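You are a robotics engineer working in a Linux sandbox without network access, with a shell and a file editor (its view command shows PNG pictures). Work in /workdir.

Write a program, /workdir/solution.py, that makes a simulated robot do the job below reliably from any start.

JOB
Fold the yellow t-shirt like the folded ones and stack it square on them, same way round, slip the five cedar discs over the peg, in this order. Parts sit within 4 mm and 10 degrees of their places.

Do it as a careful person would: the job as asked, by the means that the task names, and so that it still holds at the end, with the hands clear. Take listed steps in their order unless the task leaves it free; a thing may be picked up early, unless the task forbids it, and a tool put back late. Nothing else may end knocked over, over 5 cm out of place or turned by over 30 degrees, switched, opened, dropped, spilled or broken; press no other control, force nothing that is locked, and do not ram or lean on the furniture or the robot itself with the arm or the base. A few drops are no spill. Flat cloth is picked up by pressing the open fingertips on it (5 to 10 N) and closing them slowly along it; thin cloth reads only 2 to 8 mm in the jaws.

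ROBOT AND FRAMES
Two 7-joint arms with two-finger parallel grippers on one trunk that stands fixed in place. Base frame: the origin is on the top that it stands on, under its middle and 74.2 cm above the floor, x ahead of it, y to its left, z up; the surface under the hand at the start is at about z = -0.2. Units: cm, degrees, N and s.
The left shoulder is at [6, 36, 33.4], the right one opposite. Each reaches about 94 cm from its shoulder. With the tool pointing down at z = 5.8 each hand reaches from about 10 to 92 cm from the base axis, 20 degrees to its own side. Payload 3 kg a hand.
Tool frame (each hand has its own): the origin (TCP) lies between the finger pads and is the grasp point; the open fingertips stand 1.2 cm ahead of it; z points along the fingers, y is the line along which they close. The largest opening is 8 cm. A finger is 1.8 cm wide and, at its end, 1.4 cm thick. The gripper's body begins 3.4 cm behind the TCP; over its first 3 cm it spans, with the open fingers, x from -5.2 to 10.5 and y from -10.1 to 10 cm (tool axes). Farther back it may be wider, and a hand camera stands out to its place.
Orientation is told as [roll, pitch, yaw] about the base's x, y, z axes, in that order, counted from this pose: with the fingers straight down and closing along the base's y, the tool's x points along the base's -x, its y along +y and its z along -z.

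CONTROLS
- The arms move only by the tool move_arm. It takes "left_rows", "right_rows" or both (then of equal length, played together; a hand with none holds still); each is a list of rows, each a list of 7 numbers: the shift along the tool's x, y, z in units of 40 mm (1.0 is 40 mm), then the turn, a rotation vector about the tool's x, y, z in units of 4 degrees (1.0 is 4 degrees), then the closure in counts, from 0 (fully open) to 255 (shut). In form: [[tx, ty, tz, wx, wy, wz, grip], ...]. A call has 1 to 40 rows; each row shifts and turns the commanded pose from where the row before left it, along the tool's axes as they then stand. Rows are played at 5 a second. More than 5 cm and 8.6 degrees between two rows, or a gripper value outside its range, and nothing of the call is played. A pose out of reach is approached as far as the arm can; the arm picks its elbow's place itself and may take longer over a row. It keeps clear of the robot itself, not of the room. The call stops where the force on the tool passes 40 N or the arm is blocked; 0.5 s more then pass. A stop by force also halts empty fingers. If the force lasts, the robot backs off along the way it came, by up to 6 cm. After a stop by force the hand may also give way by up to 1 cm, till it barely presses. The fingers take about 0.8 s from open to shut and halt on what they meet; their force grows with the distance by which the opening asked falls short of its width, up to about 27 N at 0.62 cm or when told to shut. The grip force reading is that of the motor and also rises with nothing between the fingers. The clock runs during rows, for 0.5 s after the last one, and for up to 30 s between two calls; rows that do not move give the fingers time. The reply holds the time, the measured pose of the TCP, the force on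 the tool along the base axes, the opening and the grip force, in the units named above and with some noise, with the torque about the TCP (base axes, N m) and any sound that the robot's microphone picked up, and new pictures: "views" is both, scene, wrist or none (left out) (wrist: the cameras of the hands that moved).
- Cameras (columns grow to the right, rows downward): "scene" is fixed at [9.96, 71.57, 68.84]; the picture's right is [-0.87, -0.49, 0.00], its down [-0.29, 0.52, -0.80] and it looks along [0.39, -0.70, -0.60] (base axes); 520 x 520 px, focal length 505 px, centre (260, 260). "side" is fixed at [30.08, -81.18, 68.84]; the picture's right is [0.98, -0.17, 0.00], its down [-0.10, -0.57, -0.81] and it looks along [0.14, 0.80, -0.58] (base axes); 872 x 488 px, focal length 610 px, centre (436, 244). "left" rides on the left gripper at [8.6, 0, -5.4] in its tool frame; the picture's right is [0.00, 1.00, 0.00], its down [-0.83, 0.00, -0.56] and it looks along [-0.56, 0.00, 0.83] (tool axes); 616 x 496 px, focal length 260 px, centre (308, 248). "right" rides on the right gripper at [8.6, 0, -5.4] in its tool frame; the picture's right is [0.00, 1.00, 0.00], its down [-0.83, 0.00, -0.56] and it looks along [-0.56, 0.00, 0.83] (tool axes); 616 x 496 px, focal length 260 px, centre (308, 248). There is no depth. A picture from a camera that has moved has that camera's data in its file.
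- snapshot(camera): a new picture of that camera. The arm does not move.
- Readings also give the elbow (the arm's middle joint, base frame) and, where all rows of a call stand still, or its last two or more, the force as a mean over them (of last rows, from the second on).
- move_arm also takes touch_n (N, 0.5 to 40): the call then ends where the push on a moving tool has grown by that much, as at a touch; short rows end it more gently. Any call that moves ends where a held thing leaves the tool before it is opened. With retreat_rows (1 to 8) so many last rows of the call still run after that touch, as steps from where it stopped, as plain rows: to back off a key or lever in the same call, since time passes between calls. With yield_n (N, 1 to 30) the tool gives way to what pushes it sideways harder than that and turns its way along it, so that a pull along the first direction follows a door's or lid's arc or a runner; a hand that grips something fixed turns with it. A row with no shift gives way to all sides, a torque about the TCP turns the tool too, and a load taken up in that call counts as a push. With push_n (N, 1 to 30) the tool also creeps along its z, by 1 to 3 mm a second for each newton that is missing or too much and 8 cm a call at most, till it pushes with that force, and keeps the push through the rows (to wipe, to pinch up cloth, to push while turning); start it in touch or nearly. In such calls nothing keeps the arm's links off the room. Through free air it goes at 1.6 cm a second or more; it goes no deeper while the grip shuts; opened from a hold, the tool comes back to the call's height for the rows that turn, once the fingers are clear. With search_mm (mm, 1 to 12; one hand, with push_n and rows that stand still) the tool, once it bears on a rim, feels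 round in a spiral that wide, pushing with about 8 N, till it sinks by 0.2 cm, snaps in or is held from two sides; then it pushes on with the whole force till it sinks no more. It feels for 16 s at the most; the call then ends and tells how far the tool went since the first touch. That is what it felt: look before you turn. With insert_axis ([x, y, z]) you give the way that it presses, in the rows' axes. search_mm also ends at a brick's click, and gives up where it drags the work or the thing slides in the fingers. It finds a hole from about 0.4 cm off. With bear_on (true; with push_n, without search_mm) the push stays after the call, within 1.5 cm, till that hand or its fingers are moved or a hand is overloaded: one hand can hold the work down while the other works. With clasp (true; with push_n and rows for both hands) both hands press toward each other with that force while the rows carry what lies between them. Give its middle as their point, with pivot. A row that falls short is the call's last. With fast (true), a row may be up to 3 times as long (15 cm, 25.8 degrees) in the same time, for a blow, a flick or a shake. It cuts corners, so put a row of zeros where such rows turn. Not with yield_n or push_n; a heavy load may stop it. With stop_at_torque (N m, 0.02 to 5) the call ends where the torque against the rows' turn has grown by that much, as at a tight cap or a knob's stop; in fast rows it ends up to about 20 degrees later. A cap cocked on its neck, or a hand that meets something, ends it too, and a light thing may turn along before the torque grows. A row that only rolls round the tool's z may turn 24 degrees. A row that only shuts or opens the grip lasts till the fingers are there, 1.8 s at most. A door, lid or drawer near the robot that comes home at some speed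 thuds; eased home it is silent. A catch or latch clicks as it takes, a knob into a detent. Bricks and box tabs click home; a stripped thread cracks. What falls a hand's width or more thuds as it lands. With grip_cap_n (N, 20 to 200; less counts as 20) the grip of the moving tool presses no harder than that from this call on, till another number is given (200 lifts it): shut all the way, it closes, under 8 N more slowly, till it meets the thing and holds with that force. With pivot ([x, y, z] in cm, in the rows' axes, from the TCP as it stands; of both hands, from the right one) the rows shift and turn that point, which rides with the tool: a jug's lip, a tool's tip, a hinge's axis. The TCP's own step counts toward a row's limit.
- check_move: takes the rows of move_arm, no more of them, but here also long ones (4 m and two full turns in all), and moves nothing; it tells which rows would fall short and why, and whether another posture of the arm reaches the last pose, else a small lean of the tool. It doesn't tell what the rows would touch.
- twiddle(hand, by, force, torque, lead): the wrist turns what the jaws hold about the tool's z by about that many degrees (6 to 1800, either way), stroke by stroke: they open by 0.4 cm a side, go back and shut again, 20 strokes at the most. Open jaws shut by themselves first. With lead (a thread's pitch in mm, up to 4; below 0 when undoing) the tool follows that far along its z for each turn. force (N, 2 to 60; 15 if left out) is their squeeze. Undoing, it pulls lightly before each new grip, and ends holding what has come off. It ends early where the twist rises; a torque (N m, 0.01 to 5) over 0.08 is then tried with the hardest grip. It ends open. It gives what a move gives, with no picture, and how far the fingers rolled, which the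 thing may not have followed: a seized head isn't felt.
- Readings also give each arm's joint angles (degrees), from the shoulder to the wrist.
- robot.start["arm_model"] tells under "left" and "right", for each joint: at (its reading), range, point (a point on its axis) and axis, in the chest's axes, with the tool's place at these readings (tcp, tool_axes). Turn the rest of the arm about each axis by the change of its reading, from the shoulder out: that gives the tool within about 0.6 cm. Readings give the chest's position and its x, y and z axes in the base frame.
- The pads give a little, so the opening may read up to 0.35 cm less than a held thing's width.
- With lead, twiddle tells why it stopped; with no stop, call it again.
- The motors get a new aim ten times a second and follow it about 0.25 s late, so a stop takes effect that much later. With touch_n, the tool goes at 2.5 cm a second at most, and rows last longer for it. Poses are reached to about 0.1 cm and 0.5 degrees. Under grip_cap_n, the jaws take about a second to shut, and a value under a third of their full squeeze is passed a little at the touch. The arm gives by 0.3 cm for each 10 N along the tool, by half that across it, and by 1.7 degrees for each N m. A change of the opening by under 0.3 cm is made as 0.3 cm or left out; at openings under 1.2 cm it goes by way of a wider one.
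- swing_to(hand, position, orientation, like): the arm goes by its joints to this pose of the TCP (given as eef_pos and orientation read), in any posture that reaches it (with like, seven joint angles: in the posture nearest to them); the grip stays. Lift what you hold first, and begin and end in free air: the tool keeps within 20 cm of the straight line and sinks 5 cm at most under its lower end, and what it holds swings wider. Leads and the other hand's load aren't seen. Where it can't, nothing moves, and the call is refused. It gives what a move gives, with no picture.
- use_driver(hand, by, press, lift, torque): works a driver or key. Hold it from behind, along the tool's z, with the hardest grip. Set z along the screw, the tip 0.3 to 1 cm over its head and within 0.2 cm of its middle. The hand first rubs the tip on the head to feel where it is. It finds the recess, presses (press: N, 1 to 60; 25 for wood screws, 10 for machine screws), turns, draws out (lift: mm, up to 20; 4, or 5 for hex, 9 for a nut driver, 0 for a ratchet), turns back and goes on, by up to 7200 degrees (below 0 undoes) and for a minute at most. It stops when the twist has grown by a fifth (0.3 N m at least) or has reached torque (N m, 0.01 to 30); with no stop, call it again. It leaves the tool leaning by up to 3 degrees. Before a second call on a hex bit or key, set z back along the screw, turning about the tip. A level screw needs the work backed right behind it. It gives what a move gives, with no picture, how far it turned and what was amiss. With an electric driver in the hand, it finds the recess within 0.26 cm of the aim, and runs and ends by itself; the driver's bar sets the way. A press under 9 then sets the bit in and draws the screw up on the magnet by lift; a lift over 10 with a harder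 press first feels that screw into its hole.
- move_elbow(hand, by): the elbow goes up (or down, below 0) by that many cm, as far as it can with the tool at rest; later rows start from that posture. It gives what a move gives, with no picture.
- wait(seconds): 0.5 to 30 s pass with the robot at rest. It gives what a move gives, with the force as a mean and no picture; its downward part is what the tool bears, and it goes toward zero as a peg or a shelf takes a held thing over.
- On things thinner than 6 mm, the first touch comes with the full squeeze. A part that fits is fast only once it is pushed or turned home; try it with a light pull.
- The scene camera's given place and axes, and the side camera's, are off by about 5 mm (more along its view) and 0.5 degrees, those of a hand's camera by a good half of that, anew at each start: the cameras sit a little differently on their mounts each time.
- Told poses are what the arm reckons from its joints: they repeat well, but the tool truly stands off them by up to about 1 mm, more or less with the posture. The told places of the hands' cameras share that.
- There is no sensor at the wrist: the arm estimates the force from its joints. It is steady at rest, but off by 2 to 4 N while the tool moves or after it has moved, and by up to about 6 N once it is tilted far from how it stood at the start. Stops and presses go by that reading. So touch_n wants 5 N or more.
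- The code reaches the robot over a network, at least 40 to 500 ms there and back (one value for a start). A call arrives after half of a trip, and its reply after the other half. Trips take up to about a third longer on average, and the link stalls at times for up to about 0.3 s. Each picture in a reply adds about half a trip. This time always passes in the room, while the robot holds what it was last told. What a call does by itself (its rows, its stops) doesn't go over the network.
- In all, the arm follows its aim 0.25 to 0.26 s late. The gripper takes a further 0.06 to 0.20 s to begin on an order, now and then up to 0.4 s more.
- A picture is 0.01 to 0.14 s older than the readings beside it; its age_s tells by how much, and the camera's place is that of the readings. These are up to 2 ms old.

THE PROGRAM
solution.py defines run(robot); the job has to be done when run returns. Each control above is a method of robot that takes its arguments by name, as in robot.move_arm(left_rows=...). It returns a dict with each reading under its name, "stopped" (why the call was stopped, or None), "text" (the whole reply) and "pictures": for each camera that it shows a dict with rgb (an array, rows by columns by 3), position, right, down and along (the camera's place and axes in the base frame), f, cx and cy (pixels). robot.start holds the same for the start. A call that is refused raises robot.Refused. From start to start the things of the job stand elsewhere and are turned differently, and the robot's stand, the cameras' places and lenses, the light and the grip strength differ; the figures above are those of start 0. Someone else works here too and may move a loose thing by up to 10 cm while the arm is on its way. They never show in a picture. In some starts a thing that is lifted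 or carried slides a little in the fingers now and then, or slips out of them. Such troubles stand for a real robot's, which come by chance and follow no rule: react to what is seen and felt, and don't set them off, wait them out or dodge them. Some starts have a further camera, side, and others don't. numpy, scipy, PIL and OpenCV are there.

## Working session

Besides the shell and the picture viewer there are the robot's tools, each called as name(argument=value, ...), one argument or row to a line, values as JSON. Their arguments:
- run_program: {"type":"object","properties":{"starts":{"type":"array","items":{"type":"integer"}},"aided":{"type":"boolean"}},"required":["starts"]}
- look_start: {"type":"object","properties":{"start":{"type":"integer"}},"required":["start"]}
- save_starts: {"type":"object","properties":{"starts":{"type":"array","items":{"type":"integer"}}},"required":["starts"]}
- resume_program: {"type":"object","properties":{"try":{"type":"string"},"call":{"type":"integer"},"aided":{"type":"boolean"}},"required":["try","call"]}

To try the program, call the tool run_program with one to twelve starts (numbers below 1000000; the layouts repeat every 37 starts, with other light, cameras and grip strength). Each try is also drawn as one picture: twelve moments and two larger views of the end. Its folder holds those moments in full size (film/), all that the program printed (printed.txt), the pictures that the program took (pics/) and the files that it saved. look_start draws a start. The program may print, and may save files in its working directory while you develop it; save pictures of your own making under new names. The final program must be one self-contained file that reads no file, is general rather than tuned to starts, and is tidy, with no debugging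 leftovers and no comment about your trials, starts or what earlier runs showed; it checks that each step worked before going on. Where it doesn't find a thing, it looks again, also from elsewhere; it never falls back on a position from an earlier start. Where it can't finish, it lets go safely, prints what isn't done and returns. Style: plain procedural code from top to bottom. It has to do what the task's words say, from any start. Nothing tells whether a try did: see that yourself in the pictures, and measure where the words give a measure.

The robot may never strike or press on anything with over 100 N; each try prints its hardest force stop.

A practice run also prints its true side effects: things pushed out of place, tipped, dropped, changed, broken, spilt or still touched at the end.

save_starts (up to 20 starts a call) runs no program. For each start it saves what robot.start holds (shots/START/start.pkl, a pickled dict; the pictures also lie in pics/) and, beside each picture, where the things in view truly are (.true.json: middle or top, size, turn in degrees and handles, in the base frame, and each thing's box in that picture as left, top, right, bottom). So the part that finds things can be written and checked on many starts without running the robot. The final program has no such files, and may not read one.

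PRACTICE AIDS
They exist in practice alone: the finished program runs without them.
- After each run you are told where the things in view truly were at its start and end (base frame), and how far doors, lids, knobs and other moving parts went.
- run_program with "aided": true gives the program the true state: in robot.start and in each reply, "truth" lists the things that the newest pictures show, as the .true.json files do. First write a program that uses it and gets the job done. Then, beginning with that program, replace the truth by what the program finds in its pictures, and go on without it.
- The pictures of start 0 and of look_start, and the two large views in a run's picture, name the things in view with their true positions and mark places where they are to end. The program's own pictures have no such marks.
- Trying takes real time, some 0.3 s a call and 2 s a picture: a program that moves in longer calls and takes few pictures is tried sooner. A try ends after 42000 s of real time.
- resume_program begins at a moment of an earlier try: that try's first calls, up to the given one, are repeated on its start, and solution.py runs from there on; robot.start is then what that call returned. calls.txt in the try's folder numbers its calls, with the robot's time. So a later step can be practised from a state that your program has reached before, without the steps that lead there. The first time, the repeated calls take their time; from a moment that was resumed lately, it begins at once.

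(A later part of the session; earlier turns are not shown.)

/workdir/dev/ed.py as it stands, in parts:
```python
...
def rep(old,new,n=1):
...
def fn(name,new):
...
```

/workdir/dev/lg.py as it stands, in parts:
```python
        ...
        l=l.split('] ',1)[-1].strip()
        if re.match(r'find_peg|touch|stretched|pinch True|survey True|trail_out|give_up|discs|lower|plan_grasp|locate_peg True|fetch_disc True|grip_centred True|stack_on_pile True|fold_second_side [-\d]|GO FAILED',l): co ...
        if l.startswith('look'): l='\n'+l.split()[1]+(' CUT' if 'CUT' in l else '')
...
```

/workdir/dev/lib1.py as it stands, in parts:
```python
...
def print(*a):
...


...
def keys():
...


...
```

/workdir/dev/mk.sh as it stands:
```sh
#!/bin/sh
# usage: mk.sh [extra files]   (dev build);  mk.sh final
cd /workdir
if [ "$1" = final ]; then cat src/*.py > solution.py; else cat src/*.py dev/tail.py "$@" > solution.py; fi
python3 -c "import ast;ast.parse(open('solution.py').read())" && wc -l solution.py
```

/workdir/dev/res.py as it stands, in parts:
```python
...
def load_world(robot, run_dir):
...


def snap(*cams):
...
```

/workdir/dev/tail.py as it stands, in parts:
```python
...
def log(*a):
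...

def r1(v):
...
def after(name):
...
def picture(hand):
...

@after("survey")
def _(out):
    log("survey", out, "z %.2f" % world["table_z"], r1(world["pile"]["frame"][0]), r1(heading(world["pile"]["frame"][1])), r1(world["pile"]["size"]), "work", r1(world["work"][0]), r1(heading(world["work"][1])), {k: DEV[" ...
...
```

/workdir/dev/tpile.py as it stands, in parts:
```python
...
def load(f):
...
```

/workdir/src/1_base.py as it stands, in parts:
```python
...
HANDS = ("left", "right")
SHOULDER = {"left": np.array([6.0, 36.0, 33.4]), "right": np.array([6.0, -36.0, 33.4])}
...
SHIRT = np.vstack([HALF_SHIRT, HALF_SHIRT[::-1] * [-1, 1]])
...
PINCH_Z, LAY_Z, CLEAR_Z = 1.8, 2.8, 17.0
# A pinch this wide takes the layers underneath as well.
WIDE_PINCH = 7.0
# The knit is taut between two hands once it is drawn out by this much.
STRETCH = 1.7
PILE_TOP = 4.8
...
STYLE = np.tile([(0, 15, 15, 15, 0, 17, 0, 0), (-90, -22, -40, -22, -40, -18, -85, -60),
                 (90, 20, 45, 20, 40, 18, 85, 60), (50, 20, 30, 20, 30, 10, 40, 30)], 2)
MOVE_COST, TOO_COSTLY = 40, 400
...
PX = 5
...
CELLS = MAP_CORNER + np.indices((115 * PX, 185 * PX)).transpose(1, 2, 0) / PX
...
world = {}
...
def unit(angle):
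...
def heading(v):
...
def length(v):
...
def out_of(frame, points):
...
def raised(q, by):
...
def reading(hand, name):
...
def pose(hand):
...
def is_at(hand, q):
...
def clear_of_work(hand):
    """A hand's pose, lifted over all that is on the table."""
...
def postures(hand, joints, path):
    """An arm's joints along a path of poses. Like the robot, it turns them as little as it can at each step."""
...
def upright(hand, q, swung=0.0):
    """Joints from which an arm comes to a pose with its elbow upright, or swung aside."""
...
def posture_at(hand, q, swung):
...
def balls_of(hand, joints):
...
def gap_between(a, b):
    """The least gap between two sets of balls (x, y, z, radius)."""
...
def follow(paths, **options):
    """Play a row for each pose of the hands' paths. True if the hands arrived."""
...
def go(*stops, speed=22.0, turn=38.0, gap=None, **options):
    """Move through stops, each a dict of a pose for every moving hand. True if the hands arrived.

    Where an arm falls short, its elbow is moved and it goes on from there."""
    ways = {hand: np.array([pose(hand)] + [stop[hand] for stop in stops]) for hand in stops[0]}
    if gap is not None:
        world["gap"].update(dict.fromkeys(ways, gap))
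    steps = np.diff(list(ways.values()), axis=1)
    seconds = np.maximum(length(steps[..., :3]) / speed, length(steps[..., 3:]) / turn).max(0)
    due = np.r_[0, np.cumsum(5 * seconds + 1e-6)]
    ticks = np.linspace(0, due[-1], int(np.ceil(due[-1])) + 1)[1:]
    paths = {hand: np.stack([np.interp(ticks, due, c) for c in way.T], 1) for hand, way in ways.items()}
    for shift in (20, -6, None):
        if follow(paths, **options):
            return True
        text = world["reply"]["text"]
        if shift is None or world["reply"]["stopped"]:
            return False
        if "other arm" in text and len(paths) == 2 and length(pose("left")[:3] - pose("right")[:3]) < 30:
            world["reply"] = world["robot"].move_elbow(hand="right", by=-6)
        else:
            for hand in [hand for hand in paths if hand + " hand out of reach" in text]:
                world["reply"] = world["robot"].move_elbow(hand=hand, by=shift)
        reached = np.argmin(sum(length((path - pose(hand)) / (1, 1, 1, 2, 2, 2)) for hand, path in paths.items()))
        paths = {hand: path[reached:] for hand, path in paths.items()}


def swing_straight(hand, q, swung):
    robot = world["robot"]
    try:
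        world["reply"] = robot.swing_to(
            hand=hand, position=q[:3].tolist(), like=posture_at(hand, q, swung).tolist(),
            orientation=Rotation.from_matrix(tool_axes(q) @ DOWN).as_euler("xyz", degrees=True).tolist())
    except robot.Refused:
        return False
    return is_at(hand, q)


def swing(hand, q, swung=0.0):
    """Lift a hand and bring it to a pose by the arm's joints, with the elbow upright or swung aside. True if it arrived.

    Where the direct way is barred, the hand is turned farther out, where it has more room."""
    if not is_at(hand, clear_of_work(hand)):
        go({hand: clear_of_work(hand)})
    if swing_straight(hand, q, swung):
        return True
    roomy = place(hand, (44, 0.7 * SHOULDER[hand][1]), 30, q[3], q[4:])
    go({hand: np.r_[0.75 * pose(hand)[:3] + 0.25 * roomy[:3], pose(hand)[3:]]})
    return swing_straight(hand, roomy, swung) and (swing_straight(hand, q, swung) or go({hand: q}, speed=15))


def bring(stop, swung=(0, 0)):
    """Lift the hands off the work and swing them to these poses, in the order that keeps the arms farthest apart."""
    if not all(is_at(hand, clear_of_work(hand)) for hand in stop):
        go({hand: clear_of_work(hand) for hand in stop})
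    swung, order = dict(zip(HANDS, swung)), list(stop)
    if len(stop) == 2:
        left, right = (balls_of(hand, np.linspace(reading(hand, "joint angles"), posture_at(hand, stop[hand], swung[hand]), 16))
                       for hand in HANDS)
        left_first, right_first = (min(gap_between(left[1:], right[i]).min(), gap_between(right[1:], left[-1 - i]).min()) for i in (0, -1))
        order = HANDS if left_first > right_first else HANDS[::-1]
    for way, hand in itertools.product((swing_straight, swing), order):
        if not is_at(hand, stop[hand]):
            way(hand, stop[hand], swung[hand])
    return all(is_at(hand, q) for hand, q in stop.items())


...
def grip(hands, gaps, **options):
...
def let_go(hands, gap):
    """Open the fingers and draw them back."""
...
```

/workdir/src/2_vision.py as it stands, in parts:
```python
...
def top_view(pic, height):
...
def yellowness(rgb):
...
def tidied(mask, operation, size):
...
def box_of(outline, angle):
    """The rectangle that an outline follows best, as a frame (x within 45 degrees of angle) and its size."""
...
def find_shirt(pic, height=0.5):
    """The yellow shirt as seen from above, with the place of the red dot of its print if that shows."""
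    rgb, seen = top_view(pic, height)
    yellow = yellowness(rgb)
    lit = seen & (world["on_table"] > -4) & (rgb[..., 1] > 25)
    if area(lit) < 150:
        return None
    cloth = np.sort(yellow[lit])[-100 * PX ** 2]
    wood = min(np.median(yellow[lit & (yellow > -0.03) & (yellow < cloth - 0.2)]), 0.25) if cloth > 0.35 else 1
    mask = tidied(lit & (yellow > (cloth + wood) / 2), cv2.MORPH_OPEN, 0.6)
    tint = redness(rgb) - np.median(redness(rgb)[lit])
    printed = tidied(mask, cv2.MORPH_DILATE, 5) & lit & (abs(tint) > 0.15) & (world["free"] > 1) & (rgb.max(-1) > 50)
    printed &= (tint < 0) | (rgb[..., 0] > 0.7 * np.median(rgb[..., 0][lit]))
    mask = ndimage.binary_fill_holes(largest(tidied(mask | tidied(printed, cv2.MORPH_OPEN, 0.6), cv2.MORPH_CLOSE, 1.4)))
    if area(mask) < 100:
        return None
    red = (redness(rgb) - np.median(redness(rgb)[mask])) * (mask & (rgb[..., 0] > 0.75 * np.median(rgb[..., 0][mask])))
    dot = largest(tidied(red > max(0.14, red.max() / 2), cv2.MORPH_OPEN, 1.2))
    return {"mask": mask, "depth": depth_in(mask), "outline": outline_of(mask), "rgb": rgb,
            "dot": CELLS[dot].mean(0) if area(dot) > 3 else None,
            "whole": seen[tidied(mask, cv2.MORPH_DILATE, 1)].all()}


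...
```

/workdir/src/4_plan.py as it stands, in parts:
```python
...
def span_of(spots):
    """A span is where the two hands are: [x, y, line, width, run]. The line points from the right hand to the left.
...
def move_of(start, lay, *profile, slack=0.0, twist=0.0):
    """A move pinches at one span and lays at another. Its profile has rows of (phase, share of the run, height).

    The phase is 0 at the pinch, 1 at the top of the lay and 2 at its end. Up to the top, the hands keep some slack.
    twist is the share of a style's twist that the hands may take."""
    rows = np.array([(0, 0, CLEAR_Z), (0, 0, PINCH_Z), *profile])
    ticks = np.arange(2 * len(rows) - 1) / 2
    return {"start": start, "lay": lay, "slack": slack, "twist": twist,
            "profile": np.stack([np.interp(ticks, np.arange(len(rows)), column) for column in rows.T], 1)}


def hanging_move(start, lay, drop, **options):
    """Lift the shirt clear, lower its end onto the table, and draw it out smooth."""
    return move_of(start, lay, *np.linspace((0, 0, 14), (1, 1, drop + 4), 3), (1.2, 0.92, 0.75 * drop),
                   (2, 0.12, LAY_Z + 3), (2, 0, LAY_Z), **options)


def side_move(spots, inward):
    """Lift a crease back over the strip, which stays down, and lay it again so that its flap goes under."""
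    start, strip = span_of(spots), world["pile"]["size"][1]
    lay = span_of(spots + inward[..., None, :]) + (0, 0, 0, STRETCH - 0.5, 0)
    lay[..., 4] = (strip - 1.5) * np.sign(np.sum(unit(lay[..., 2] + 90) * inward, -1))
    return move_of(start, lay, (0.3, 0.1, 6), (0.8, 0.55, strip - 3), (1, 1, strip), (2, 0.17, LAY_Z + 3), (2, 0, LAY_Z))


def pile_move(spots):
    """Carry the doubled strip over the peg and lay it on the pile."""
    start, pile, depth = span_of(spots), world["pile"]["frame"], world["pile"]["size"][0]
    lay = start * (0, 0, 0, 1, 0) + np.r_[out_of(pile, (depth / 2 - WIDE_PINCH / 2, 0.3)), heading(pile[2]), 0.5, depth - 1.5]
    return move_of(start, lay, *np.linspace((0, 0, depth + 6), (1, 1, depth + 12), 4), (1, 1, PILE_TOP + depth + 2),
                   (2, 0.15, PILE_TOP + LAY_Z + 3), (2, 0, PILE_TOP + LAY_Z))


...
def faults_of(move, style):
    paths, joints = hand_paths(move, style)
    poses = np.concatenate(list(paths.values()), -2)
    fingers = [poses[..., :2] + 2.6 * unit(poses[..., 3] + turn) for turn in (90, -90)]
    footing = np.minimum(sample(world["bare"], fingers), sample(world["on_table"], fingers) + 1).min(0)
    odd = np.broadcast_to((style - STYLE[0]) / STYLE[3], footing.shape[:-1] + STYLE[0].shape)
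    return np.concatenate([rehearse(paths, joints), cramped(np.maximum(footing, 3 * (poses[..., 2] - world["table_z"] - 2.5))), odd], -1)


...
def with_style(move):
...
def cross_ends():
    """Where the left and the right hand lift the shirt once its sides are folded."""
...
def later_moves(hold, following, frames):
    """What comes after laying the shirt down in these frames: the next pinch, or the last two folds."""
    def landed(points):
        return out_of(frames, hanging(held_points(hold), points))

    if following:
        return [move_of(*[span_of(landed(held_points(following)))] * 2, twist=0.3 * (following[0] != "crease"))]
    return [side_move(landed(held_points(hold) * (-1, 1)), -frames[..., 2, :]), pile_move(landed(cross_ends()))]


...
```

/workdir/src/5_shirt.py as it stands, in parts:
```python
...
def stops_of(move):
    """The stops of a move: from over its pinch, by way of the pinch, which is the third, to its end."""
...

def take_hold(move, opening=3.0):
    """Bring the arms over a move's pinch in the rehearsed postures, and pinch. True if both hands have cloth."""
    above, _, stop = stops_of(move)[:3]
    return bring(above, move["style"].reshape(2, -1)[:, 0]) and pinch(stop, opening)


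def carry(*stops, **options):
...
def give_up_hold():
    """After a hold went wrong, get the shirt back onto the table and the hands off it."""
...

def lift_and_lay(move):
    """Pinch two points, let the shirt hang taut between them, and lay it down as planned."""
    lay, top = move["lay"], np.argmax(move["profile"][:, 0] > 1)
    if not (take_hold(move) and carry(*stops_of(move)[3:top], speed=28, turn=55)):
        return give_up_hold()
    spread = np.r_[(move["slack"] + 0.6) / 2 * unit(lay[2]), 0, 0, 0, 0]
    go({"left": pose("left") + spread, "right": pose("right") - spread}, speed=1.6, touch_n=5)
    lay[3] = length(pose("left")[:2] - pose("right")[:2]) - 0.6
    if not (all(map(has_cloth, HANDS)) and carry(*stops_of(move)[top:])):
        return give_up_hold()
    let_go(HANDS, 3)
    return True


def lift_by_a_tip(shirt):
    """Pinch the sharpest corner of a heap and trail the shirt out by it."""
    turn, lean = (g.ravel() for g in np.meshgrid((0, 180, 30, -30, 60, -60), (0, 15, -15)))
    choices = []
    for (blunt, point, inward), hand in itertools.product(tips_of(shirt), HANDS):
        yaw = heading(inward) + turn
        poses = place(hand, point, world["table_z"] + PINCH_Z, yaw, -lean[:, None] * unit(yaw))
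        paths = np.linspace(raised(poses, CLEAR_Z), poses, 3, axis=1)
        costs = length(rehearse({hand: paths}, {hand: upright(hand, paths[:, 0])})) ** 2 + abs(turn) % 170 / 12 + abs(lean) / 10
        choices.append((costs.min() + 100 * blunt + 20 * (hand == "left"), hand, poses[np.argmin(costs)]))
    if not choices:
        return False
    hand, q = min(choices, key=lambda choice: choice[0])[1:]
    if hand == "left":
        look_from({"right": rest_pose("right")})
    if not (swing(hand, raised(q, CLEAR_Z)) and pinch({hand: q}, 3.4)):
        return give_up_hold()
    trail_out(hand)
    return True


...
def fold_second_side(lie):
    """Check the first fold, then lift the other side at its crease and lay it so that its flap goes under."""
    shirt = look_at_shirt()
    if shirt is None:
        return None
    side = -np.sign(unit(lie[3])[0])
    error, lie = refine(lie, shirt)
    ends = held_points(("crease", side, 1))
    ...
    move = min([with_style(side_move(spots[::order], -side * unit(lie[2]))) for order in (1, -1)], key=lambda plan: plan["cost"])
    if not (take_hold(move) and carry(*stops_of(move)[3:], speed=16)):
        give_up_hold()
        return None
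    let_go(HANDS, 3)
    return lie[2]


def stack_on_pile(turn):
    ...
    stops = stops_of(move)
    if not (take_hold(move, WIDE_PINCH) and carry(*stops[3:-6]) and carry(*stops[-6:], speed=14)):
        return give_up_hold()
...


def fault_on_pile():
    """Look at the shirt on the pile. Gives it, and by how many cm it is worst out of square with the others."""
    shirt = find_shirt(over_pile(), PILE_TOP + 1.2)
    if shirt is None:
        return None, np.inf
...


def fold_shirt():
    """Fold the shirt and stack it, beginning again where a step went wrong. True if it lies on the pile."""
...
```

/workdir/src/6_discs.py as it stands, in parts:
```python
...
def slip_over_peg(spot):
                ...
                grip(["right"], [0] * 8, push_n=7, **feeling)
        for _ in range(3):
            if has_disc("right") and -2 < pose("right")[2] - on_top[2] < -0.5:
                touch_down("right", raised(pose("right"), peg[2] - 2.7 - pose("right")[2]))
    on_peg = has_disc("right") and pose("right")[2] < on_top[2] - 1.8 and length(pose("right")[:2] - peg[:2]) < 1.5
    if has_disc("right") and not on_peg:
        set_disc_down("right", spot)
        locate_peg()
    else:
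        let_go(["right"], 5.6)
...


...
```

```bash
cd /workdir; cut -c1-150 runs/026_start407/log.txt; python3 dev/tile.py st 4 400 runs/026_start407/p??.png
```

```text
[216.9  646] look o01 area 1299 whole (0.85, 2.5)
[216.9  647]    fit 0.34 face 1
[233.2  683] 0 (-8, 3, 6.5, 15, 1.3) (0.31, 31.0, 1.6) 0.31 30.8
[248.9  743] 1 (0, 4.5, 6.5, 15, 1.3) (0.35, 34.9, 1.6) 0.35 34.5
[265.4  822] 2 (8, 6, 6.5, 15, 1.3) (0.36, 28.1, 1.6) 0.36 27.8
[280.4  898] 3 (-8, 3, 11, 15, 1.3) (0.23, 29.7, 1.6) 0.23 29.6
[294.6  956] 4 (0, 3, 6.5, 0, 1.3) (0.21, 37.4, 1.4) 0.21 37.3
[309.9 1014] 5 (8, 3, 6.5, 15, 2.6) (0.31, 27.3, 1.6) 0.31 27.5
[325.8 1083] 6 (-8, 4.5, 11, 15, 1.3) (0.35, 31.6, 1.6) 0.34 31.2
[341.9 1151] 7 (0, 4.5, 6.5, 0, 2.3) (0.39, 30.4, 1.4) 0.39 29.2
[359.0 1223] 8 (8, 4.5, 4, 15, 1.3) (0.39, 28.1, 1.6) 0.39 28.3
[384.3 1331] 9 (-8, 6, 6.5, 15, 1.3) (0.44, 31.4, 1.6) 0.44 31.3
[408.8 1447] 10 (0, 6, 10, 5, 2) (0.62, 7.4, 1.5) 0.59 6.3
[435.6 1579] 11 (8, 4.5, 6.5, 15, 1.3) (0.35, 36.7, 1.7) 0.35 37.3
```

View /workdir/view/st.jpg

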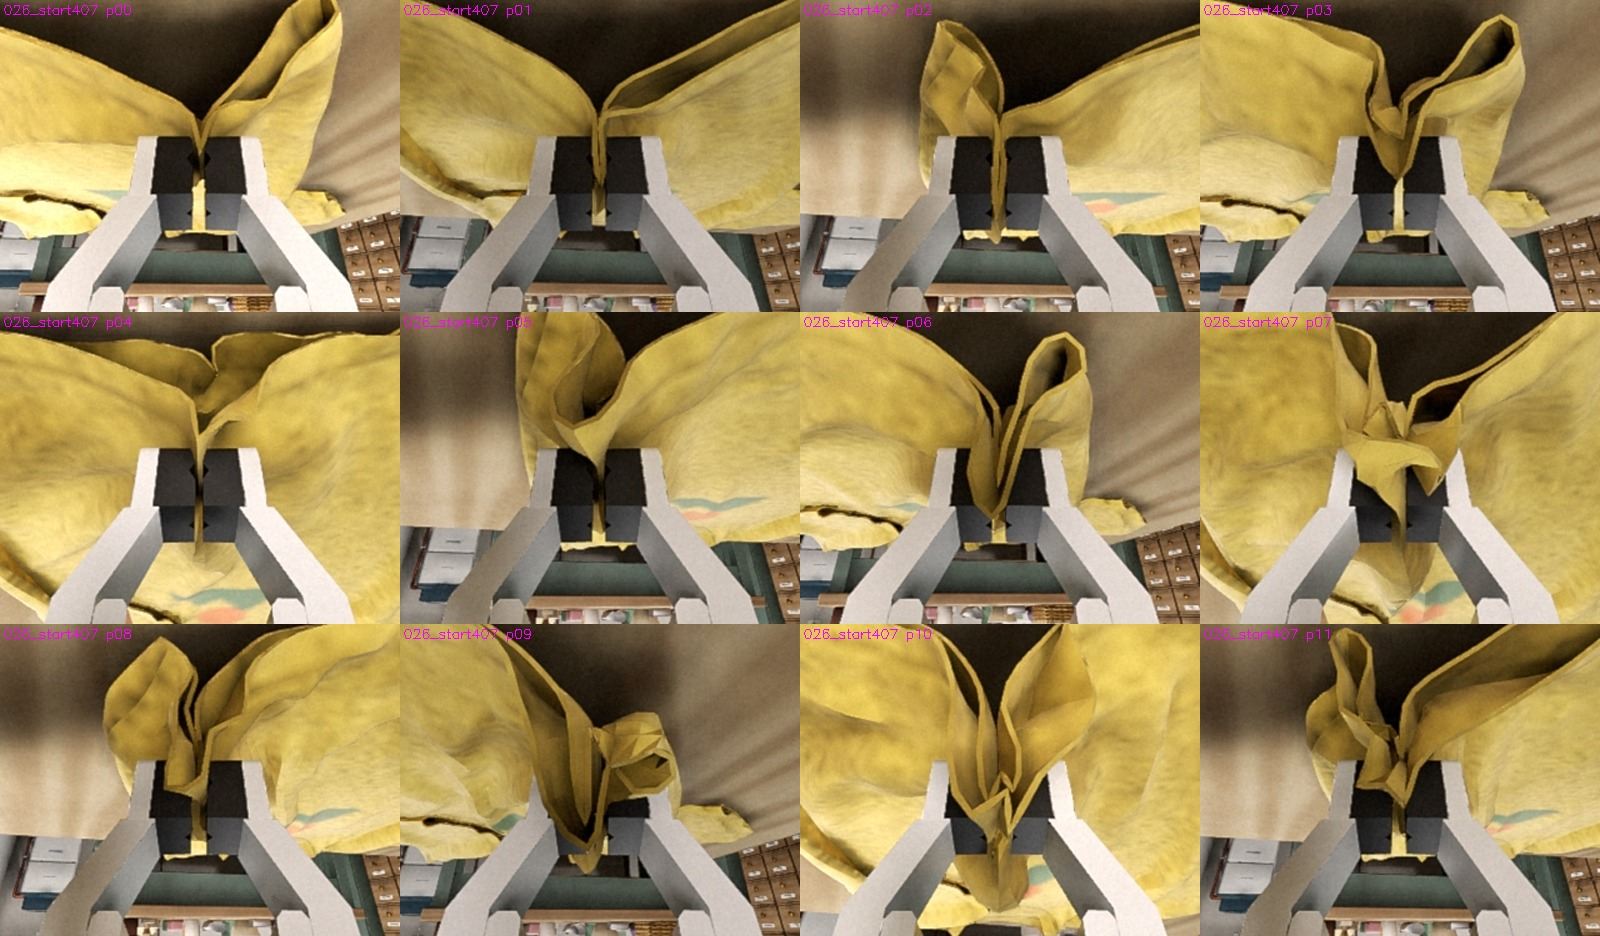

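```bash
cd /workdir && cat > dev/r8.py <<'E'


def pick(variants):
    for i in range(len(variants)):
        try:
            os.mkdir("/workdir/dev/lock/%d" % i)
            return variants[i]
        except FileExistsError:
            pass


def run(robot):
    V = pick(eval(open("/workdir/dev/variants.txt").read()))
    log("VARIANT", V)
    load_world(robot, "025_start439")
    shirt = find_shirt(picture("right"))
    c = CELLS[shirt["mask"]].mean(0)
    strip, size = box_of(shirt["outline"], heading(shirt["dot"] - c) - 90)
    ends = cross_ends()
    ends[:, 0] = np.array([1, -1]) * V.get("half", abs(ends[0, 0]))
    log("strip", r1(size), r1(ends))
    for k, v in V.get("lean", {}).items():
        for o in (0, 8):
            STYLE[:3, k + o] = (v, v - 1, v + 1)
    move = with_style(pile_move(out_of(strip, ends - (0, SHIRT[:, 1].max() - size[1] / 2))))
    move["lay"][3] += V.get("wider", 0)
    stops = stops_of(move)
    if not take_hold(move, WIDE_PINCH):
        return
    carry(*stops[3:-6])
    snap("left", "right", "side", "scene")
    carry(*stops[-6:], speed=14)
    snap("left", "right", "side")
    grip(HANDS, [2.5])
    go({hand: pose(hand) + np.r_[4.5 * world["pile"]["frame"][1], 0.3, 0, 0, 0] for hand in HANDS}, speed=8)
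    go({hand: raised(pose(hand), 8) for hand in HANDS})
    fault_on_pile()
E
echo '[dict(), dict(lean={1:12,2:40,3:35})]' > dev/variants.txt; rm -rf dev/lock; mkdir dev/lock; chmod 777 dev/lock; dev/mk.sh dev/res.py dev/r8.py
```

```text
1756 solution.py
```

resume_program(
  try="025_start439",
  call=161,
  aided=true,
)

```text
start 439: the program crashed; ended at 385 s after 0 calls; force stops 0; side effects: none; picture: runs/027_start439/film.png
truly, at the start (base frame, cm): yellow t-shirt middle [55.3, -56.3, 2.2], its own corners (two of the hem, then the upper outer ends) [[52.4, -58.1, -0.1], [55.0, -58.2, -0.8], [62.7, -63.6, -0.8], [50.6, -47.1, -0.7]], the middle of its top edge [59.2, -53.8, -0.7], 22% lying open; cedar disc middle [25.9, -19.7, 0.5], turned -82.0 degrees; cedar disc middle [29.3, -8.1, 0.7], turned 179.0 degrees; cedar disc middle [28.1, -3.0, 0.7], turned 88.0 degrees; cedar disc middle [25.1, 4.3, 0.6], turned 32.0 degrees; cedar disc middle [27.0, 11.8, 0.7], turned -178.0 degrees; folded green t-shirt middle [55.9, 0.8, 3.0], turned 89.0 degrees; folded blue t-shirt middle [56.0, 1.7, 0.9], turned 86.0 degrees; washing board middle [51.8, 1.5, 3.9], turned 88.0 degrees; cedar board middle [28.1, -3.0, -0.5], turned 88.0 degrees; orange towel middle [63.8, 27.9, 1.6], its own corners [[64.5, 35.9, -0.4], [53.9, 26.4, 0.6], [72.6, 22.5, -0.6], [60.7, 34.1, 4.5]], 24% lying open
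truly, at the end (base frame, cm): yellow t-shirt middle [39.9, -55.4, 0.9], its own corners (two of the hem, then the upper outer ends) [[50.8, -64.5, -0.7], [35.1, -51.4, -0.7], [32.9, -56.4, -0.6], [45.5, -59.4, 1.0]], the middle of its top edge [37.7, -47.0, 0.3], 27% lying open; cedar disc middle [25.9, -19.7, 0.5], turned -82.0 degrees; cedar disc middle [29.3, -8.1, 0.7], turned 179.0 degrees; cedar disc middle [28.1, -3.0, 0.7], turned 88.0 degrees; cedar disc middle [25.1, 4.3, 0.6], turned 32.0 degrees; cedar disc middle [27.0, 11.8, 0.7], turned -178.0 degrees; orange towel middle [63.8, 27.9, 1.6], its own corners [[64.5, 35.9, -0.4], [53.9, 26.4, 0.6], [72.6, 22.5, -0.6], [60.7, 34.1, 4.5]], 24% lying open; folded green t-shirt middle [55.9, 0.8, 3.0], turned 89.0 degrees; folded blue t-shirt middle [56.0, 1.7, 0.9], turned 86.0 degrees; washing board middle [51.8, 1.5, 3.9], turned 88.0 degrees
Traceback (most recent call last):
  File "solution.py", line 1733, in run
    log("VARIANT", V)
    ~~~^^^^^^^^^^^^^^
  File "solution.py", line 1502, in log
    builtins.print("[%5.1f %4d]" % (world["reply"].get("time", 0), time.time() - DEV["t0"]), *a, file=f)
                                    ~~~~~^^^^^^^^^
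KeyError: 'reply'
```

resume_program(
  try="025_start439",
  call=161,
  aided=true,
)

```text
start 439: the program crashed; ended at 385 s after 0 calls; force stops 0; side effects: none; picture: runs/028_start439/film.png
truly, at the start (base frame, cm): yellow t-shirt middle [55.3, -56.3, 2.2], its own corners (two of the hem, then the upper outer ends) [[52.4, -58.1, -0.1], [55.0, -58.2, -0.8], [62.7, -63.6, -0.8], [50.6, -47.1, -0.7]], the middle of its top edge [59.2, -53.8, -0.7], 22% lying open; cedar disc middle [25.9, -19.7, 0.5], turned -82.0 degrees; cedar disc middle [29.3, -8.1, 0.7], turned 179.0 degrees; cedar disc middle [28.1, -3.0, 0.7], turned 88.0 degrees; cedar disc middle [25.1, 4.3, 0.6], turned 32.0 degrees; cedar disc middle [27.0, 11.8, 0.7], turned -178.0 degrees; folded green t-shirt middle [55.9, 0.8, 3.0], turned 89.0 degrees; folded blue t-shirt middle [56.0, 1.7, 0.9], turned 86.0 degrees; washing board middle [51.8, 1.5, 3.9], turned 88.0 degrees; cedar board middle [28.1, -3.0, -0.5], turned 88.0 degrees; orange towel middle [63.8, 27.9, 1.6], its own corners [[64.5, 35.9, -0.4], [53.9, 26.4, 0.6], [72.6, 22.5, -0.6], [60.7, 34.1, 4.5]], 24% lying open
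truly, at the end (base frame, cm): yellow t-shirt middle [39.9, -55.4, 0.9], its own corners (two of the hem, then the upper outer ends) [[50.8, -64.5, -0.7], [35.1, -51.4, -0.7], [32.9, -56.4, -0.6], [45.5, -59.4, 1.0]], the middle of its top edge [37.7, -47.0, 0.3], 27% lying open; cedar disc middle [25.9, -19.7, 0.5], turned -82.0 degrees; cedar disc middle [29.3, -8.1, 0.7], turned 179.0 degrees; cedar disc middle [28.1, -3.0, 0.7], turned 88.0 degrees; cedar disc middle [25.1, 4.3, 0.6], turned 32.0 degrees; cedar disc middle [27.0, 11.8, 0.7], turned -178.0 degrees; orange towel middle [63.8, 27.9, 1.6], its own corners [[64.5, 35.9, -0.4], [53.9, 26.4, 0.6], [72.6, 22.5, -0.6], [60.7, 34.1, 4.5]], 24% lying open; folded green t-shirt middle [55.9, 0.8, 3.0], turned 89.0 degrees; folded blue t-shirt middle [56.0, 1.7, 0.9], turned 86.0 degrees; washing board middle [51.8, 1.5, 3.9], turned 88.0 degrees
Traceback (most recent call last):
  File "solution.py", line 1733, in run
    log("VARIANT", V)
    ~~~^^^^^^^^^^^^^^
  File "solution.py", line 1502, in log
    builtins.print("[%5.1f %4d]" % (world["reply"].get("time", 0), time.time() - DEV["t0"]), *a, file=f)
                                    ~~~~~^^^^^^^^^
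KeyError: 'reply'
```

```bash
cd /workdir; cut -c1-250 runs/02[78]_start439/log.txt; ls runs/027_start439/pics/*.png
```

```text
ls: cannot access 'runs/027_start439/pics/*.png': No such file or directory
```

```bash
cd /workdir && cat dev/ed.py && cat > /tmp/t1.py <<'E'
import sys,pickle,glob,json,numpy as np,cv2
exec(''.join(open(f).read() for f in sorted(glob.glob('/workdir/src/*.py'))))
def stats(pic,h):
    rgb, seen = top_view(pic, h); y=yellowness(rgb)
    lit = seen & (world["on_table"] > -4) & (rgb[..., 1] > 25)
    c=np.sort(y[lit])[-100*PX**2]
    return round(float(c),2), round(float(np.median(y[lit&(y>-0.03)&(y<c-0.2)])),2), round(float(np.percentile(y[lit],50)),2)
for d in sorted(glob.glob('/workdir/runs/02[45]_start*')):
    world.update(pickle.load(open(d+'/world.pkl','rb')))
    out=[]
    for cam,idx in (('left',2),('left',-1),('right',3)):
        fs=sorted(glob.glob(d+'/pics/*_%s.png'%cam))
        if len(fs)<=idx: continue
        f=fs[idx]; pic=json.load(open(f[:-4]+'.json')); pic['rgb']=cv2.imread(f)[...,::-1]
        if 'position' not in pic: print(pic.keys()); sys.exit()
        out.append(stats(pic,5 if cam=='left' else .5))
    print(d[-12:],out)
E
python3 /tmp/t1.py 2>&1 | grep -v Warn; grep -c "short" runs/019*/log.txt runs/02[01]*/log.txt runs/022_start432/log.txt
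```

```text
import glob
def rep(old,new,n=1):
    hits=[f for f in glob.glob('/workdir/src/*.py')+['/workdir/dev/tail.py'] if old in open(f).read()]
    assert hits,('NOT FOUND',old[:80])
    tot=sum(open(f).read().count(old) for f in hits); assert n is None or tot==n,('COUNT',tot,old[:80])
    for f in hits:
        s=open(f).read(); open(f,'w').write(s.replace(old,new))
def fn(name,new):
    "replace a whole top-level function"
    for f in glob.glob('/workdir/src/*.py'):
        s=open(f).read(); i=s.find('\ndef %s('%name)
        if i>=0:
            j=s.find('\n\n\n',i+1); j=len(s)-1 if j<0 else j
            open(f,'w').write(s[:i+1]+new.strip('\n')+s[j:] if new else s[:i-2]+s[j:]); return
    raise Exception('no fn '+name)
  return _methods._mean(a, axis=axis, dtype=dtype,
  ret = ret.dtype.type(ret / rcount)
024_start407 [(0.33, 0.04, 0.03), (0.35, 0.04, 0.04), (0.42, 0.08, 0.07)]
024_start409 [(0.2, -0.01, 0.06), (0.42, 0.07, 0.07), (0.42, 0.06, 0.06)]
024_start413 [(0.32, 0.03, 0.02), (0.43, 0.07, 0.02), (0.09, nan, 0.01)]
024_start416 [(0.22, 0.01, 0.05), (0.12, nan, 0.07), (0.34, 0.04, 0.03)]
024_start420 [(0.39, 0.09, 0.06), (0.12, nan, 0.07), (0.36, 0.04, 0.04)]
024_start421 [(0.09, nan, 0.03), (0.39, 0.05, 0.04), (0.39, 0.05, 0.05)]
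024_start424 [(0.31, 0.05, 0.04), (0.09, nan, 0.04), (0.39, 0.04, 0.04)]
024_start428 [(0.36, 0.05, 0.04), (0.41, 0.05, 0.05), (0.38, 0.04, 0.03)]
024_start431 [(0.18, -0.03, 0.02), (0.16, nan, 0.02), (0.36, 0.04, 0.04)]
024_start435 [(0.08, nan, 0.03), (0.06, nan, 0.03), (0.34, 0.02, 0.02)]
024_start436 [(0.38, 0.1, 0.1), (0.14, nan, 0.09), (0.46, 0.13, 0.12)]
024_start439 [(0.38, 0.09, 0.08), (0.41, 0.09, 0.09), (0.37, 0.05, 0.05)]
025_start407 [(0.33, 0.04, 0.03), (0.38, 0.04, 0.04), (0.41, 0.08, 0.07)]
025_start409 [(0.21, -0.0, 0.06), (0.42, 0.07, 0.07), (0.42, 0.06, 0.06)]
025_start413 [(0.32, 0.03, 0.02), (0.44, 0.06, 0.03), (0.4, 0.07, 0.07)]
025_start416 [(0.18, -0.03, 0.05), (0.41, 0.09, 0.08), (0.34, 0.04, 0.03)]
025_start420 [(0.4, 0.09, 0.07), (0.4, 0.08, 0.08), (0.37, 0.04, 0.04)]
025_start421 [(0.09, nan, 0.03), (0.39, 0.05, 0.03), (0.39, 0.05, 0.05)]
025_start424 [(0.3, 0.05, 0.04), (0.09, nan, 0.03), (0.38, 0.04, 0.04)]
025_start428 [(0.35, 0.05, 0.04), (0.4, 0.05, 0.05), (0.37, 0.04, 0.03)]
025_start431 [(0.18, -0.03, 0.02), (0.17, -0.03, 0.02), (0.41, 0.04, 0.04)]
025_start435 [(0.07, nan, 0.02), (0.35, 0.03, 0.03), (0.33, 0.02, 0.02)]
025_start436 [(0.39, 0.11, 0.1), (0.45, 0.11, 0.11), (0.44, 0.13, 0.12)]
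025_start439 [(0.38, 0.09, 0.08), (0.42, 0.09, 0.09), (0.38, 0.06, 0.05)]
runs/019_start11/log.txt:2
runs/019_start20/log.txt:1
runs/019_start26/log.txt:15
runs/019_start370/log.txt:6
runs/019_start49/log.txt:1
runs/019_start69/log.txt:10
runs/020_start11/log.txt:3
runs/020_start26/log.txt:3
runs/020_start32/log.txt:7
runs/021_start11/log.txt:1
runs/021_start26/log.txt:1
runs/021_start32/log.txt:2
runs/022_start432/log.txt:0
```

```bash
cd /workdir && grep -h -A1 "hand short" runs/02[01]*/log.txt runs/019_start{11,20,49,370}/log.txt | grep -v "^--" | cut -c14-170 | head -50
```

```text
   remark: ["right hand short: row 7 (row 7: the arm would meet the robot's body; short by 0.9 cm and 0.0 degrees)"] [8.0, 0.0] [[60, 41, 18, 107, 22, 38, -1
   touch True z 3.87 [15.49, 25.88] [-0.1, 0.4, 1.9] 0.0
   remark: ["left hand short: row 2 (row 2: the arm would meet the robot's body; short by 0.0 cm and 0.0 degrees)"] [0.0, 7.99] [[58, 39, 28, 125, 29, 3, -91
   fetch_disc False [0.0, 7.99]
```

```bash
cd /workdir && cat > /tmp/e1.py <<'E'
import sys; sys.path.insert(0,'/workdir/dev')
from ed import *
rep('''    cloth = np.sort(yellow[lit])[-100 * PX ** 2]
    wood = min(np.median(yellow[lit & (yellow > -0.03) & (yellow < cloth - 0.2)]), 0.25) if cloth > 0.35 else 1
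    mask = tidied(lit & (yellow > (cloth + wood) / 2), cv2.MORPH_OPEN, 0.6)''','''    cloth = np.sort(yellow[lit])[-100 * PX ** 2]
    if cloth < max(np.percentile(yellow[lit], 30), 0) + 0.22:
        return None
    wood = np.median(yellow[lit & (yellow < cloth - 0.2)]).clip(0)
    mask = tidied(lit & (yellow > (cloth + wood) / 2), cv2.MORPH_OPEN, 0.6)''')
E
python3 /tmp/e1.py; for d in runs/02[245]_start*; do grep -B1 " fit " $d/log.txt | grep -v "^--" | paste - - | awk -v d=$d '{for(i=1;i<=NF;i++){if($i=="look")o=$(i+1); if($i=="fit")e=$(i+1)}; if(e>0.5&&e<1.1)print d"/"o".png"}'; done > /tmp/l; wc -l /tmp/l; python3 dev/tile.py st 5 380 $(cat /tmp/l | head -30)
```

```text
14 /tmp/l
```

View /workdir/view/st.jpg

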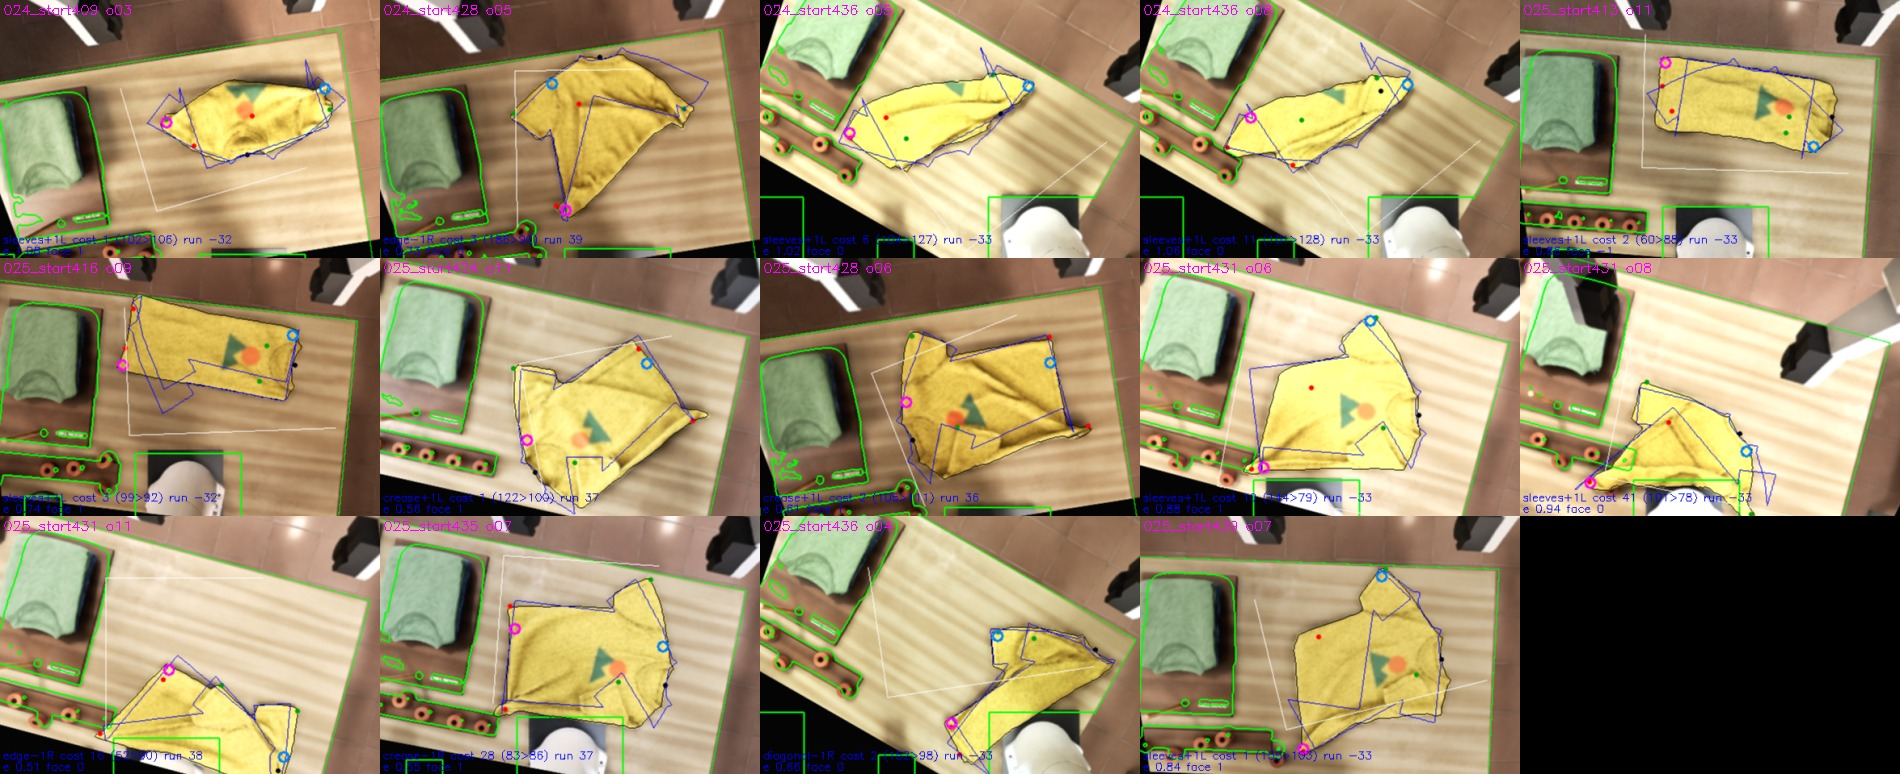

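```bash
cd /workdir && cat > /tmp/e2.py <<'E'
import sys; sys.path.insert(0,'/workdir/dev')
from ed import *
rep('''# A pinch this wide takes the layers underneath as well.
WIDE_PINCH = 7.0
''','''# The wider a pinch, the more layers it takes: a corner, both the front and the back, or those and the flaps under them.
CORNER_PINCH, CREASE_PINCH, WIDE_PINCH = 3.3, 4.5, 7.0
LEAST_GAP = {CORNER_PINCH: 0.08, CREASE_PINCH: 0.27, WIDE_PINCH: 0.54}
''')
rep('''    Where an arm falls short, its elbow is moved and it goes on from there."""''','''    Where an arm falls short on the way, it cuts that corner."""''')
s=open('/workdir/src/1_base.py').read()
i=s.index('    for shift in (20, -6, None):'); j=s.index('\n\n\ndef swing_straight')
s=s[:i]+'''    for _ in range(3):
        if follow(paths, **options):
            return True
        off = sum(length((path - pose(hand)) / (1, 1, 1, 2, 2, 2)) for hand, path in paths.items())
        if world["reply"]["stopped"] or np.argmin(off) + 2 >= len(off):
            break
        paths = {hand: path[np.argmin(off) + 2:] for hand, path in paths.items()}
    return False'''+s[j:]
open('/workdir/src/1_base.py','w').write(s)
rep('def swing_straight(hand, q, swung):','def swing_straight(hand, q, joints):')
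rep('like=posture_at(hand, q, swung).tolist(),','like=joints.tolist(),')
fn('swing','''
def swing(hand, q, swung=0.0):
    """Lift a hand and bring it to a pose by the arm's joints, with the elbow upright or swung aside. True if it arrived.

    Where the direct way is barred, it swings to where it has more room and goes straight on from there."""
    if not is_at(hand, clear_of_work(hand)):
        go({hand: clear_of_work(hand)})
    roomy = np.array([44, 0.7 * SHOULDER[hand][1], 30])
    way = np.linspace(q, np.r_[roomy, q[3:]], 9)
    joints = postures(hand, upright(hand, q, swung), way)
    if swing_straight(hand, q, joints[0]):
        return True
    go({hand: np.r_[0.75 * pose(hand)[:3] + 0.25 * roomy, pose(hand)[3:]]})
    return any(swing_straight(hand, way[i], joints[i]) for i in (0, 2, 4, 8)) and go({hand: q}, speed=15)
''')
fn('bring','''
def bring(stop, swung=(0, 0)):
    """Lift the hands off the work and swing them to these poses, in the order that keeps the arms farthest apart."""
    if not all(is_at(hand, clear_of_work(hand)) for hand in stop):
        go({hand: clear_of_work(hand) for hand in stop})
    swung, order = dict(zip(HANDS, swung)), list(stop)
    joints = {hand: posture_at(hand, q, swung[hand]) for hand, q in stop.items()}
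    if len(stop) == 2:
        left, right = (balls_of(hand, np.linspace(reading(hand, "joint angles"), joints[hand], 16)) for hand in HANDS)
        left_first, right_first = (min(gap_between(left[1:], right[i]).min(), gap_between(right[1:], left[-1 - i]).min()) for i in (0, -1))
        order = HANDS if left_first > right_first else HANDS[::-1]
    barred = [hand for hand in order if not (is_at(hand, stop[hand]) or swing_straight(hand, stop[hand], joints[hand]))]
    return all([swing(hand, stop[hand], swung[hand]) for hand in barred])
''')
rep('''                   (2, 0.12, LAY_Z + 3), (2, 0, LAY_Z), **options)''','''                   (2, 0.12, LAY_Z + 3), (2, 0, LAY_Z), (2, -0.06, LAY_Z + 7), **options)''')
rep('''    lay = span_of(spots + inward[..., None, :]) + (0, 0, 0, STRETCH - 0.5, 0)''','''    lay = span_of(spots + (CREASE_PINCH / 2 - 0.5) * inward[..., None, :]) + (0, 0, 0, STRETCH - 0.5, 0)''')
rep('''(1, 1, strip), (2, 0.17, LAY_Z + 3), (2, 0, LAY_Z))''','''(1, 1, strip - 0.7),
                   (2, 0.17, LAY_Z + 3), (2, 0, LAY_Z), (2, -0.15, LAY_Z + 7))''')
rep('''(strip - 1.5) * np.sign''','''(strip - 2.2) * np.sign''')
rep('''(2, 0, PILE_TOP + LAY_Z))''','''(2, 0, PILE_TOP + LAY_Z), (2, -0.2, PILE_TOP + LAY_Z + 0.3))''')
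rep('''    The phase is 0 at the pinch, 1 at the top of the lay and 2 at its end. Up to the top, the hands keep some slack.
    twist is''','''    The phase is 0 at the pinch, 1 at the top of the lay and 2 at its end; the last row is for the opened hands.
    Up to the top, the hands keep some slack. twist is''')
rep('''poses[..., :2] + 2.6 * unit''','''poses[..., :2] + 2.9 * unit''')
rep('''3 * (poses[..., 2] - world["table_z"] - 2.5)''','''0.7 * (poses[..., 2] - world["table_z"] - 3.2)''')
rep('''pile_move(landed(cross_ends()))]''','''pile_move(landed(cross_ends()) - (0, 2))]''')
fn('pinch','''
def pinch(stop, width):
    """Press the open fingertips on the cloth and close them slowly. True if every hand has the layers that it should.

    After too thin a pinch, the fingers spread the cloth out again and try a wider one."""
    for opening in np.minimum(width + np.array([0, 1.3]), 7.9):
        if not go({hand: raised(q, 3) for hand, q in stop.items()}, speed=18, gap=opening):
            return False
        go({hand: raised(q, length(q[4:]) / 80 - 0.35) for hand, q in stop.items()}, speed=2.4, touch_n=9)
        closing = list(np.linspace(opening, 0, int(opening / 0.75) + 1))
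        grip(stop, [opening] * 2 + closing + [0], push_n=6.5)
        if min(reading(hand, "finger_force") for hand in stop) < 15:
            grip(stop, [0] * 3)
        if min(reading(hand, "finger_gap") for hand in stop) > LEAST_GAP[width]:
            world["missed"] = 0
            return True
        grip(stop, closing[::-1])
    world["missed"] = world["missed"] % 3 + 1
    return False
''')
rep('def take_hold(move, opening=3.0):','def take_hold(move, width):')
rep('and pinch(stop, opening)','and pinch(stop, width)')
rep('pinch({hand: q}, 3.4)','pinch({hand: q}, CORNER_PINCH)')
fn('lift_and_lay','''
def lay_down(stops, speed):
    """Carry the cloth through these stops, and let go of it for the last one."""
    if not (all(map(has_cloth, HANDS)) and carry(*stops[:-2], speed=speed)):
        return give_up_hold()
    grip(HANDS, [2.8])
    go(stops[-1], speed=10)
    return True


def lift_and_lay(move):
    """Pinch two points, let the shirt hang taut between them, and lay it down as planned."""
    lay, top = move["lay"], np.argmax(move["profile"][:, 0] > 1)
    width = CREASE_PINCH if move["hold"][0] == "crease" else CORNER_PINCH
    if not (take_hold(move, width) and carry(*stops_of(move)[3:top], speed=28, turn=55)):
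        return give_up_hold()
    spread = np.r_[(move["slack"] + 0.6) / 2 * unit(lay[2]), 0, 0, 0, 0]
    go({"left": pose("left") + spread, "right": pose("right") - spread}, speed=1.6, touch_n=5)
    lay[3] = length(pose("left")[:2] - pose("right")[:2]) - 0.6
    return lay_down(stops_of(move)[top:], 22)
''')
rep('''    if not (take_hold(move) and carry(*stops_of(move)[3:], speed=16)):
        give_up_hold()
        return None
    let_go(HANDS, 3)
    return lie[2]
''','''    if not take_hold(move, CREASE_PINCH):
        give_up_hold()
        return None
    return lie[2] if lay_down(stops_of(move)[3:], 16) else None
''')
s=open('/workdir/src/5_shirt.py').read()
i=s.index('    if not (take_hold(move, WIDE_PINCH) and carry(*stops[3:-6])'); j=s.index('\n\n\ndef fault_on_pile')
s=s[:i]+'''    if not (move["cost"] < TOO_COSTLY and take_hold(move, WIDE_PINCH) and carry(*stops[3:-8])):
        return give_up_hold()
    return lay_down(stops[-8:], 14)'''+s[j:]
open('/workdir/src/5_shirt.py','w').write(s)
rep('''    """Carry the doubled strip over the peg and lay it on the pile."""''','''    """Carry the doubled strip over the peg and lay it on the pile. The opened fingers stroke the pinched loop flat."""''')
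rep('''@after("survey")
def _(out):''','''after("grip")(lambda out, hands, gaps, **k: len(gaps) > 4 and gaps[-1] == 0 and "push_n" in k and log("   closed", [reading(h, "finger_gap") for h in hands]))


@after("survey")
def _(out):''')
E
python3 /tmp/e2.py && sed -i 's/find_peg|touch|/find_peg|closed|touch|/' dev/lg.py && cat > dev/r7.py <<'E'


def run(robot):
    load_world(robot, "025_start407")
    world.update(moves_left=2, lay_costs={})
    fold_shirt()
E
dev/mk.sh dev/res.py dev/r7.py
```

```text
1734 solution.py
```

resume_program(
  try="025_start407",
  call=79,
  aided=true,
)

```text
start 407: the program ran to its end; ended at 296 s after 24 calls; force stops 0; side effects: none; picture: runs/029_start407/film.png
truly, at the start (base frame, cm): yellow t-shirt middle [60.0, -36.0, 2.5], its own corners (two of the hem, then the upper outer ends) [[56.8, -37.1, 0.3], [59.3, -37.8, -0.4], [65.7, -44.7, -0.4], [57.5, -26.0, -0.4]], the middle of its top edge [64.4, -34.4, -0.4], 21% lying open; cedar disc middle [30.3, -2.8, 0.9], turned 84.0 degrees; cedar disc middle [28.7, 7.2, 1.1], turned 96.0 degrees; cedar disc middle [28.0, 13.8, 1.1], turned 96.0 degrees; cedar disc middle [27.4, 20.4, 1.1], turned 96.0 degrees; cedar disc middle [22.7, 29.6, 0.8], turned 67.0 degrees; folded green t-shirt middle [55.0, 21.5, 3.4], turned 97.0 degrees; folded blue t-shirt middle [55.0, 22.4, 1.3], turned 94.0 degrees; washing board middle [50.8, 21.6, 4.3], turned 96.0 degrees; orange towel middle [59.0, 49.4, 2.0], its own corners [[58.5, 57.5, 0.0], [49.4, 46.6, 0.9], [68.5, 45.3, -0.2], [55.1, 55.1, 4.8]], 24% lying open; cedar board middle [28.0, 13.8, -0.1], turned 96.0 degrees
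truly, at the end (base frame, cm): yellow t-shirt middle [53.5, -21.4, 0.7], its own corners (two of the hem, then the upper outer ends) [[65.6, -46.1, 0.0], [62.2, -20.5, -0.4], [48.7, -4.4, 0.0], [56.0, -19.6, -0.4]], the middle of its top edge [41.5, -10.7, -0.4], 39% lying open; cedar disc middle [30.3, -2.8, 0.9], turned 85.0 degrees; cedar disc middle [28.6, 7.2, 1.1], turned 96.0 degrees; cedar disc middle [28.0, 13.8, 1.1], turned 96.0 degrees; cedar disc middle [27.3, 20.4, 1.1], turned 96.0 degrees; cedar disc middle [22.7, 29.6, 0.8], turned 67.0 degrees; folded green t-shirt middle [55.0, 21.5, 3.4], turned 97.0 degrees; folded blue t-shirt middle [55.0, 22.4, 1.3], turned 94.0 degrees; washing board middle [50.8, 21.6, 4.3], turned 96.0 degrees; cedar board middle [27.9, 13.8, -0.1], turned 96.0 degrees; orange towel middle [59.0, 49.4, 2.0], its own corners [[58.5, 57.5, 0.0], [49.4, 46.6, 0.9], [68.5, 45.3, -0.2], [55.1, 55.1, 4.8]], 24% lying open
```

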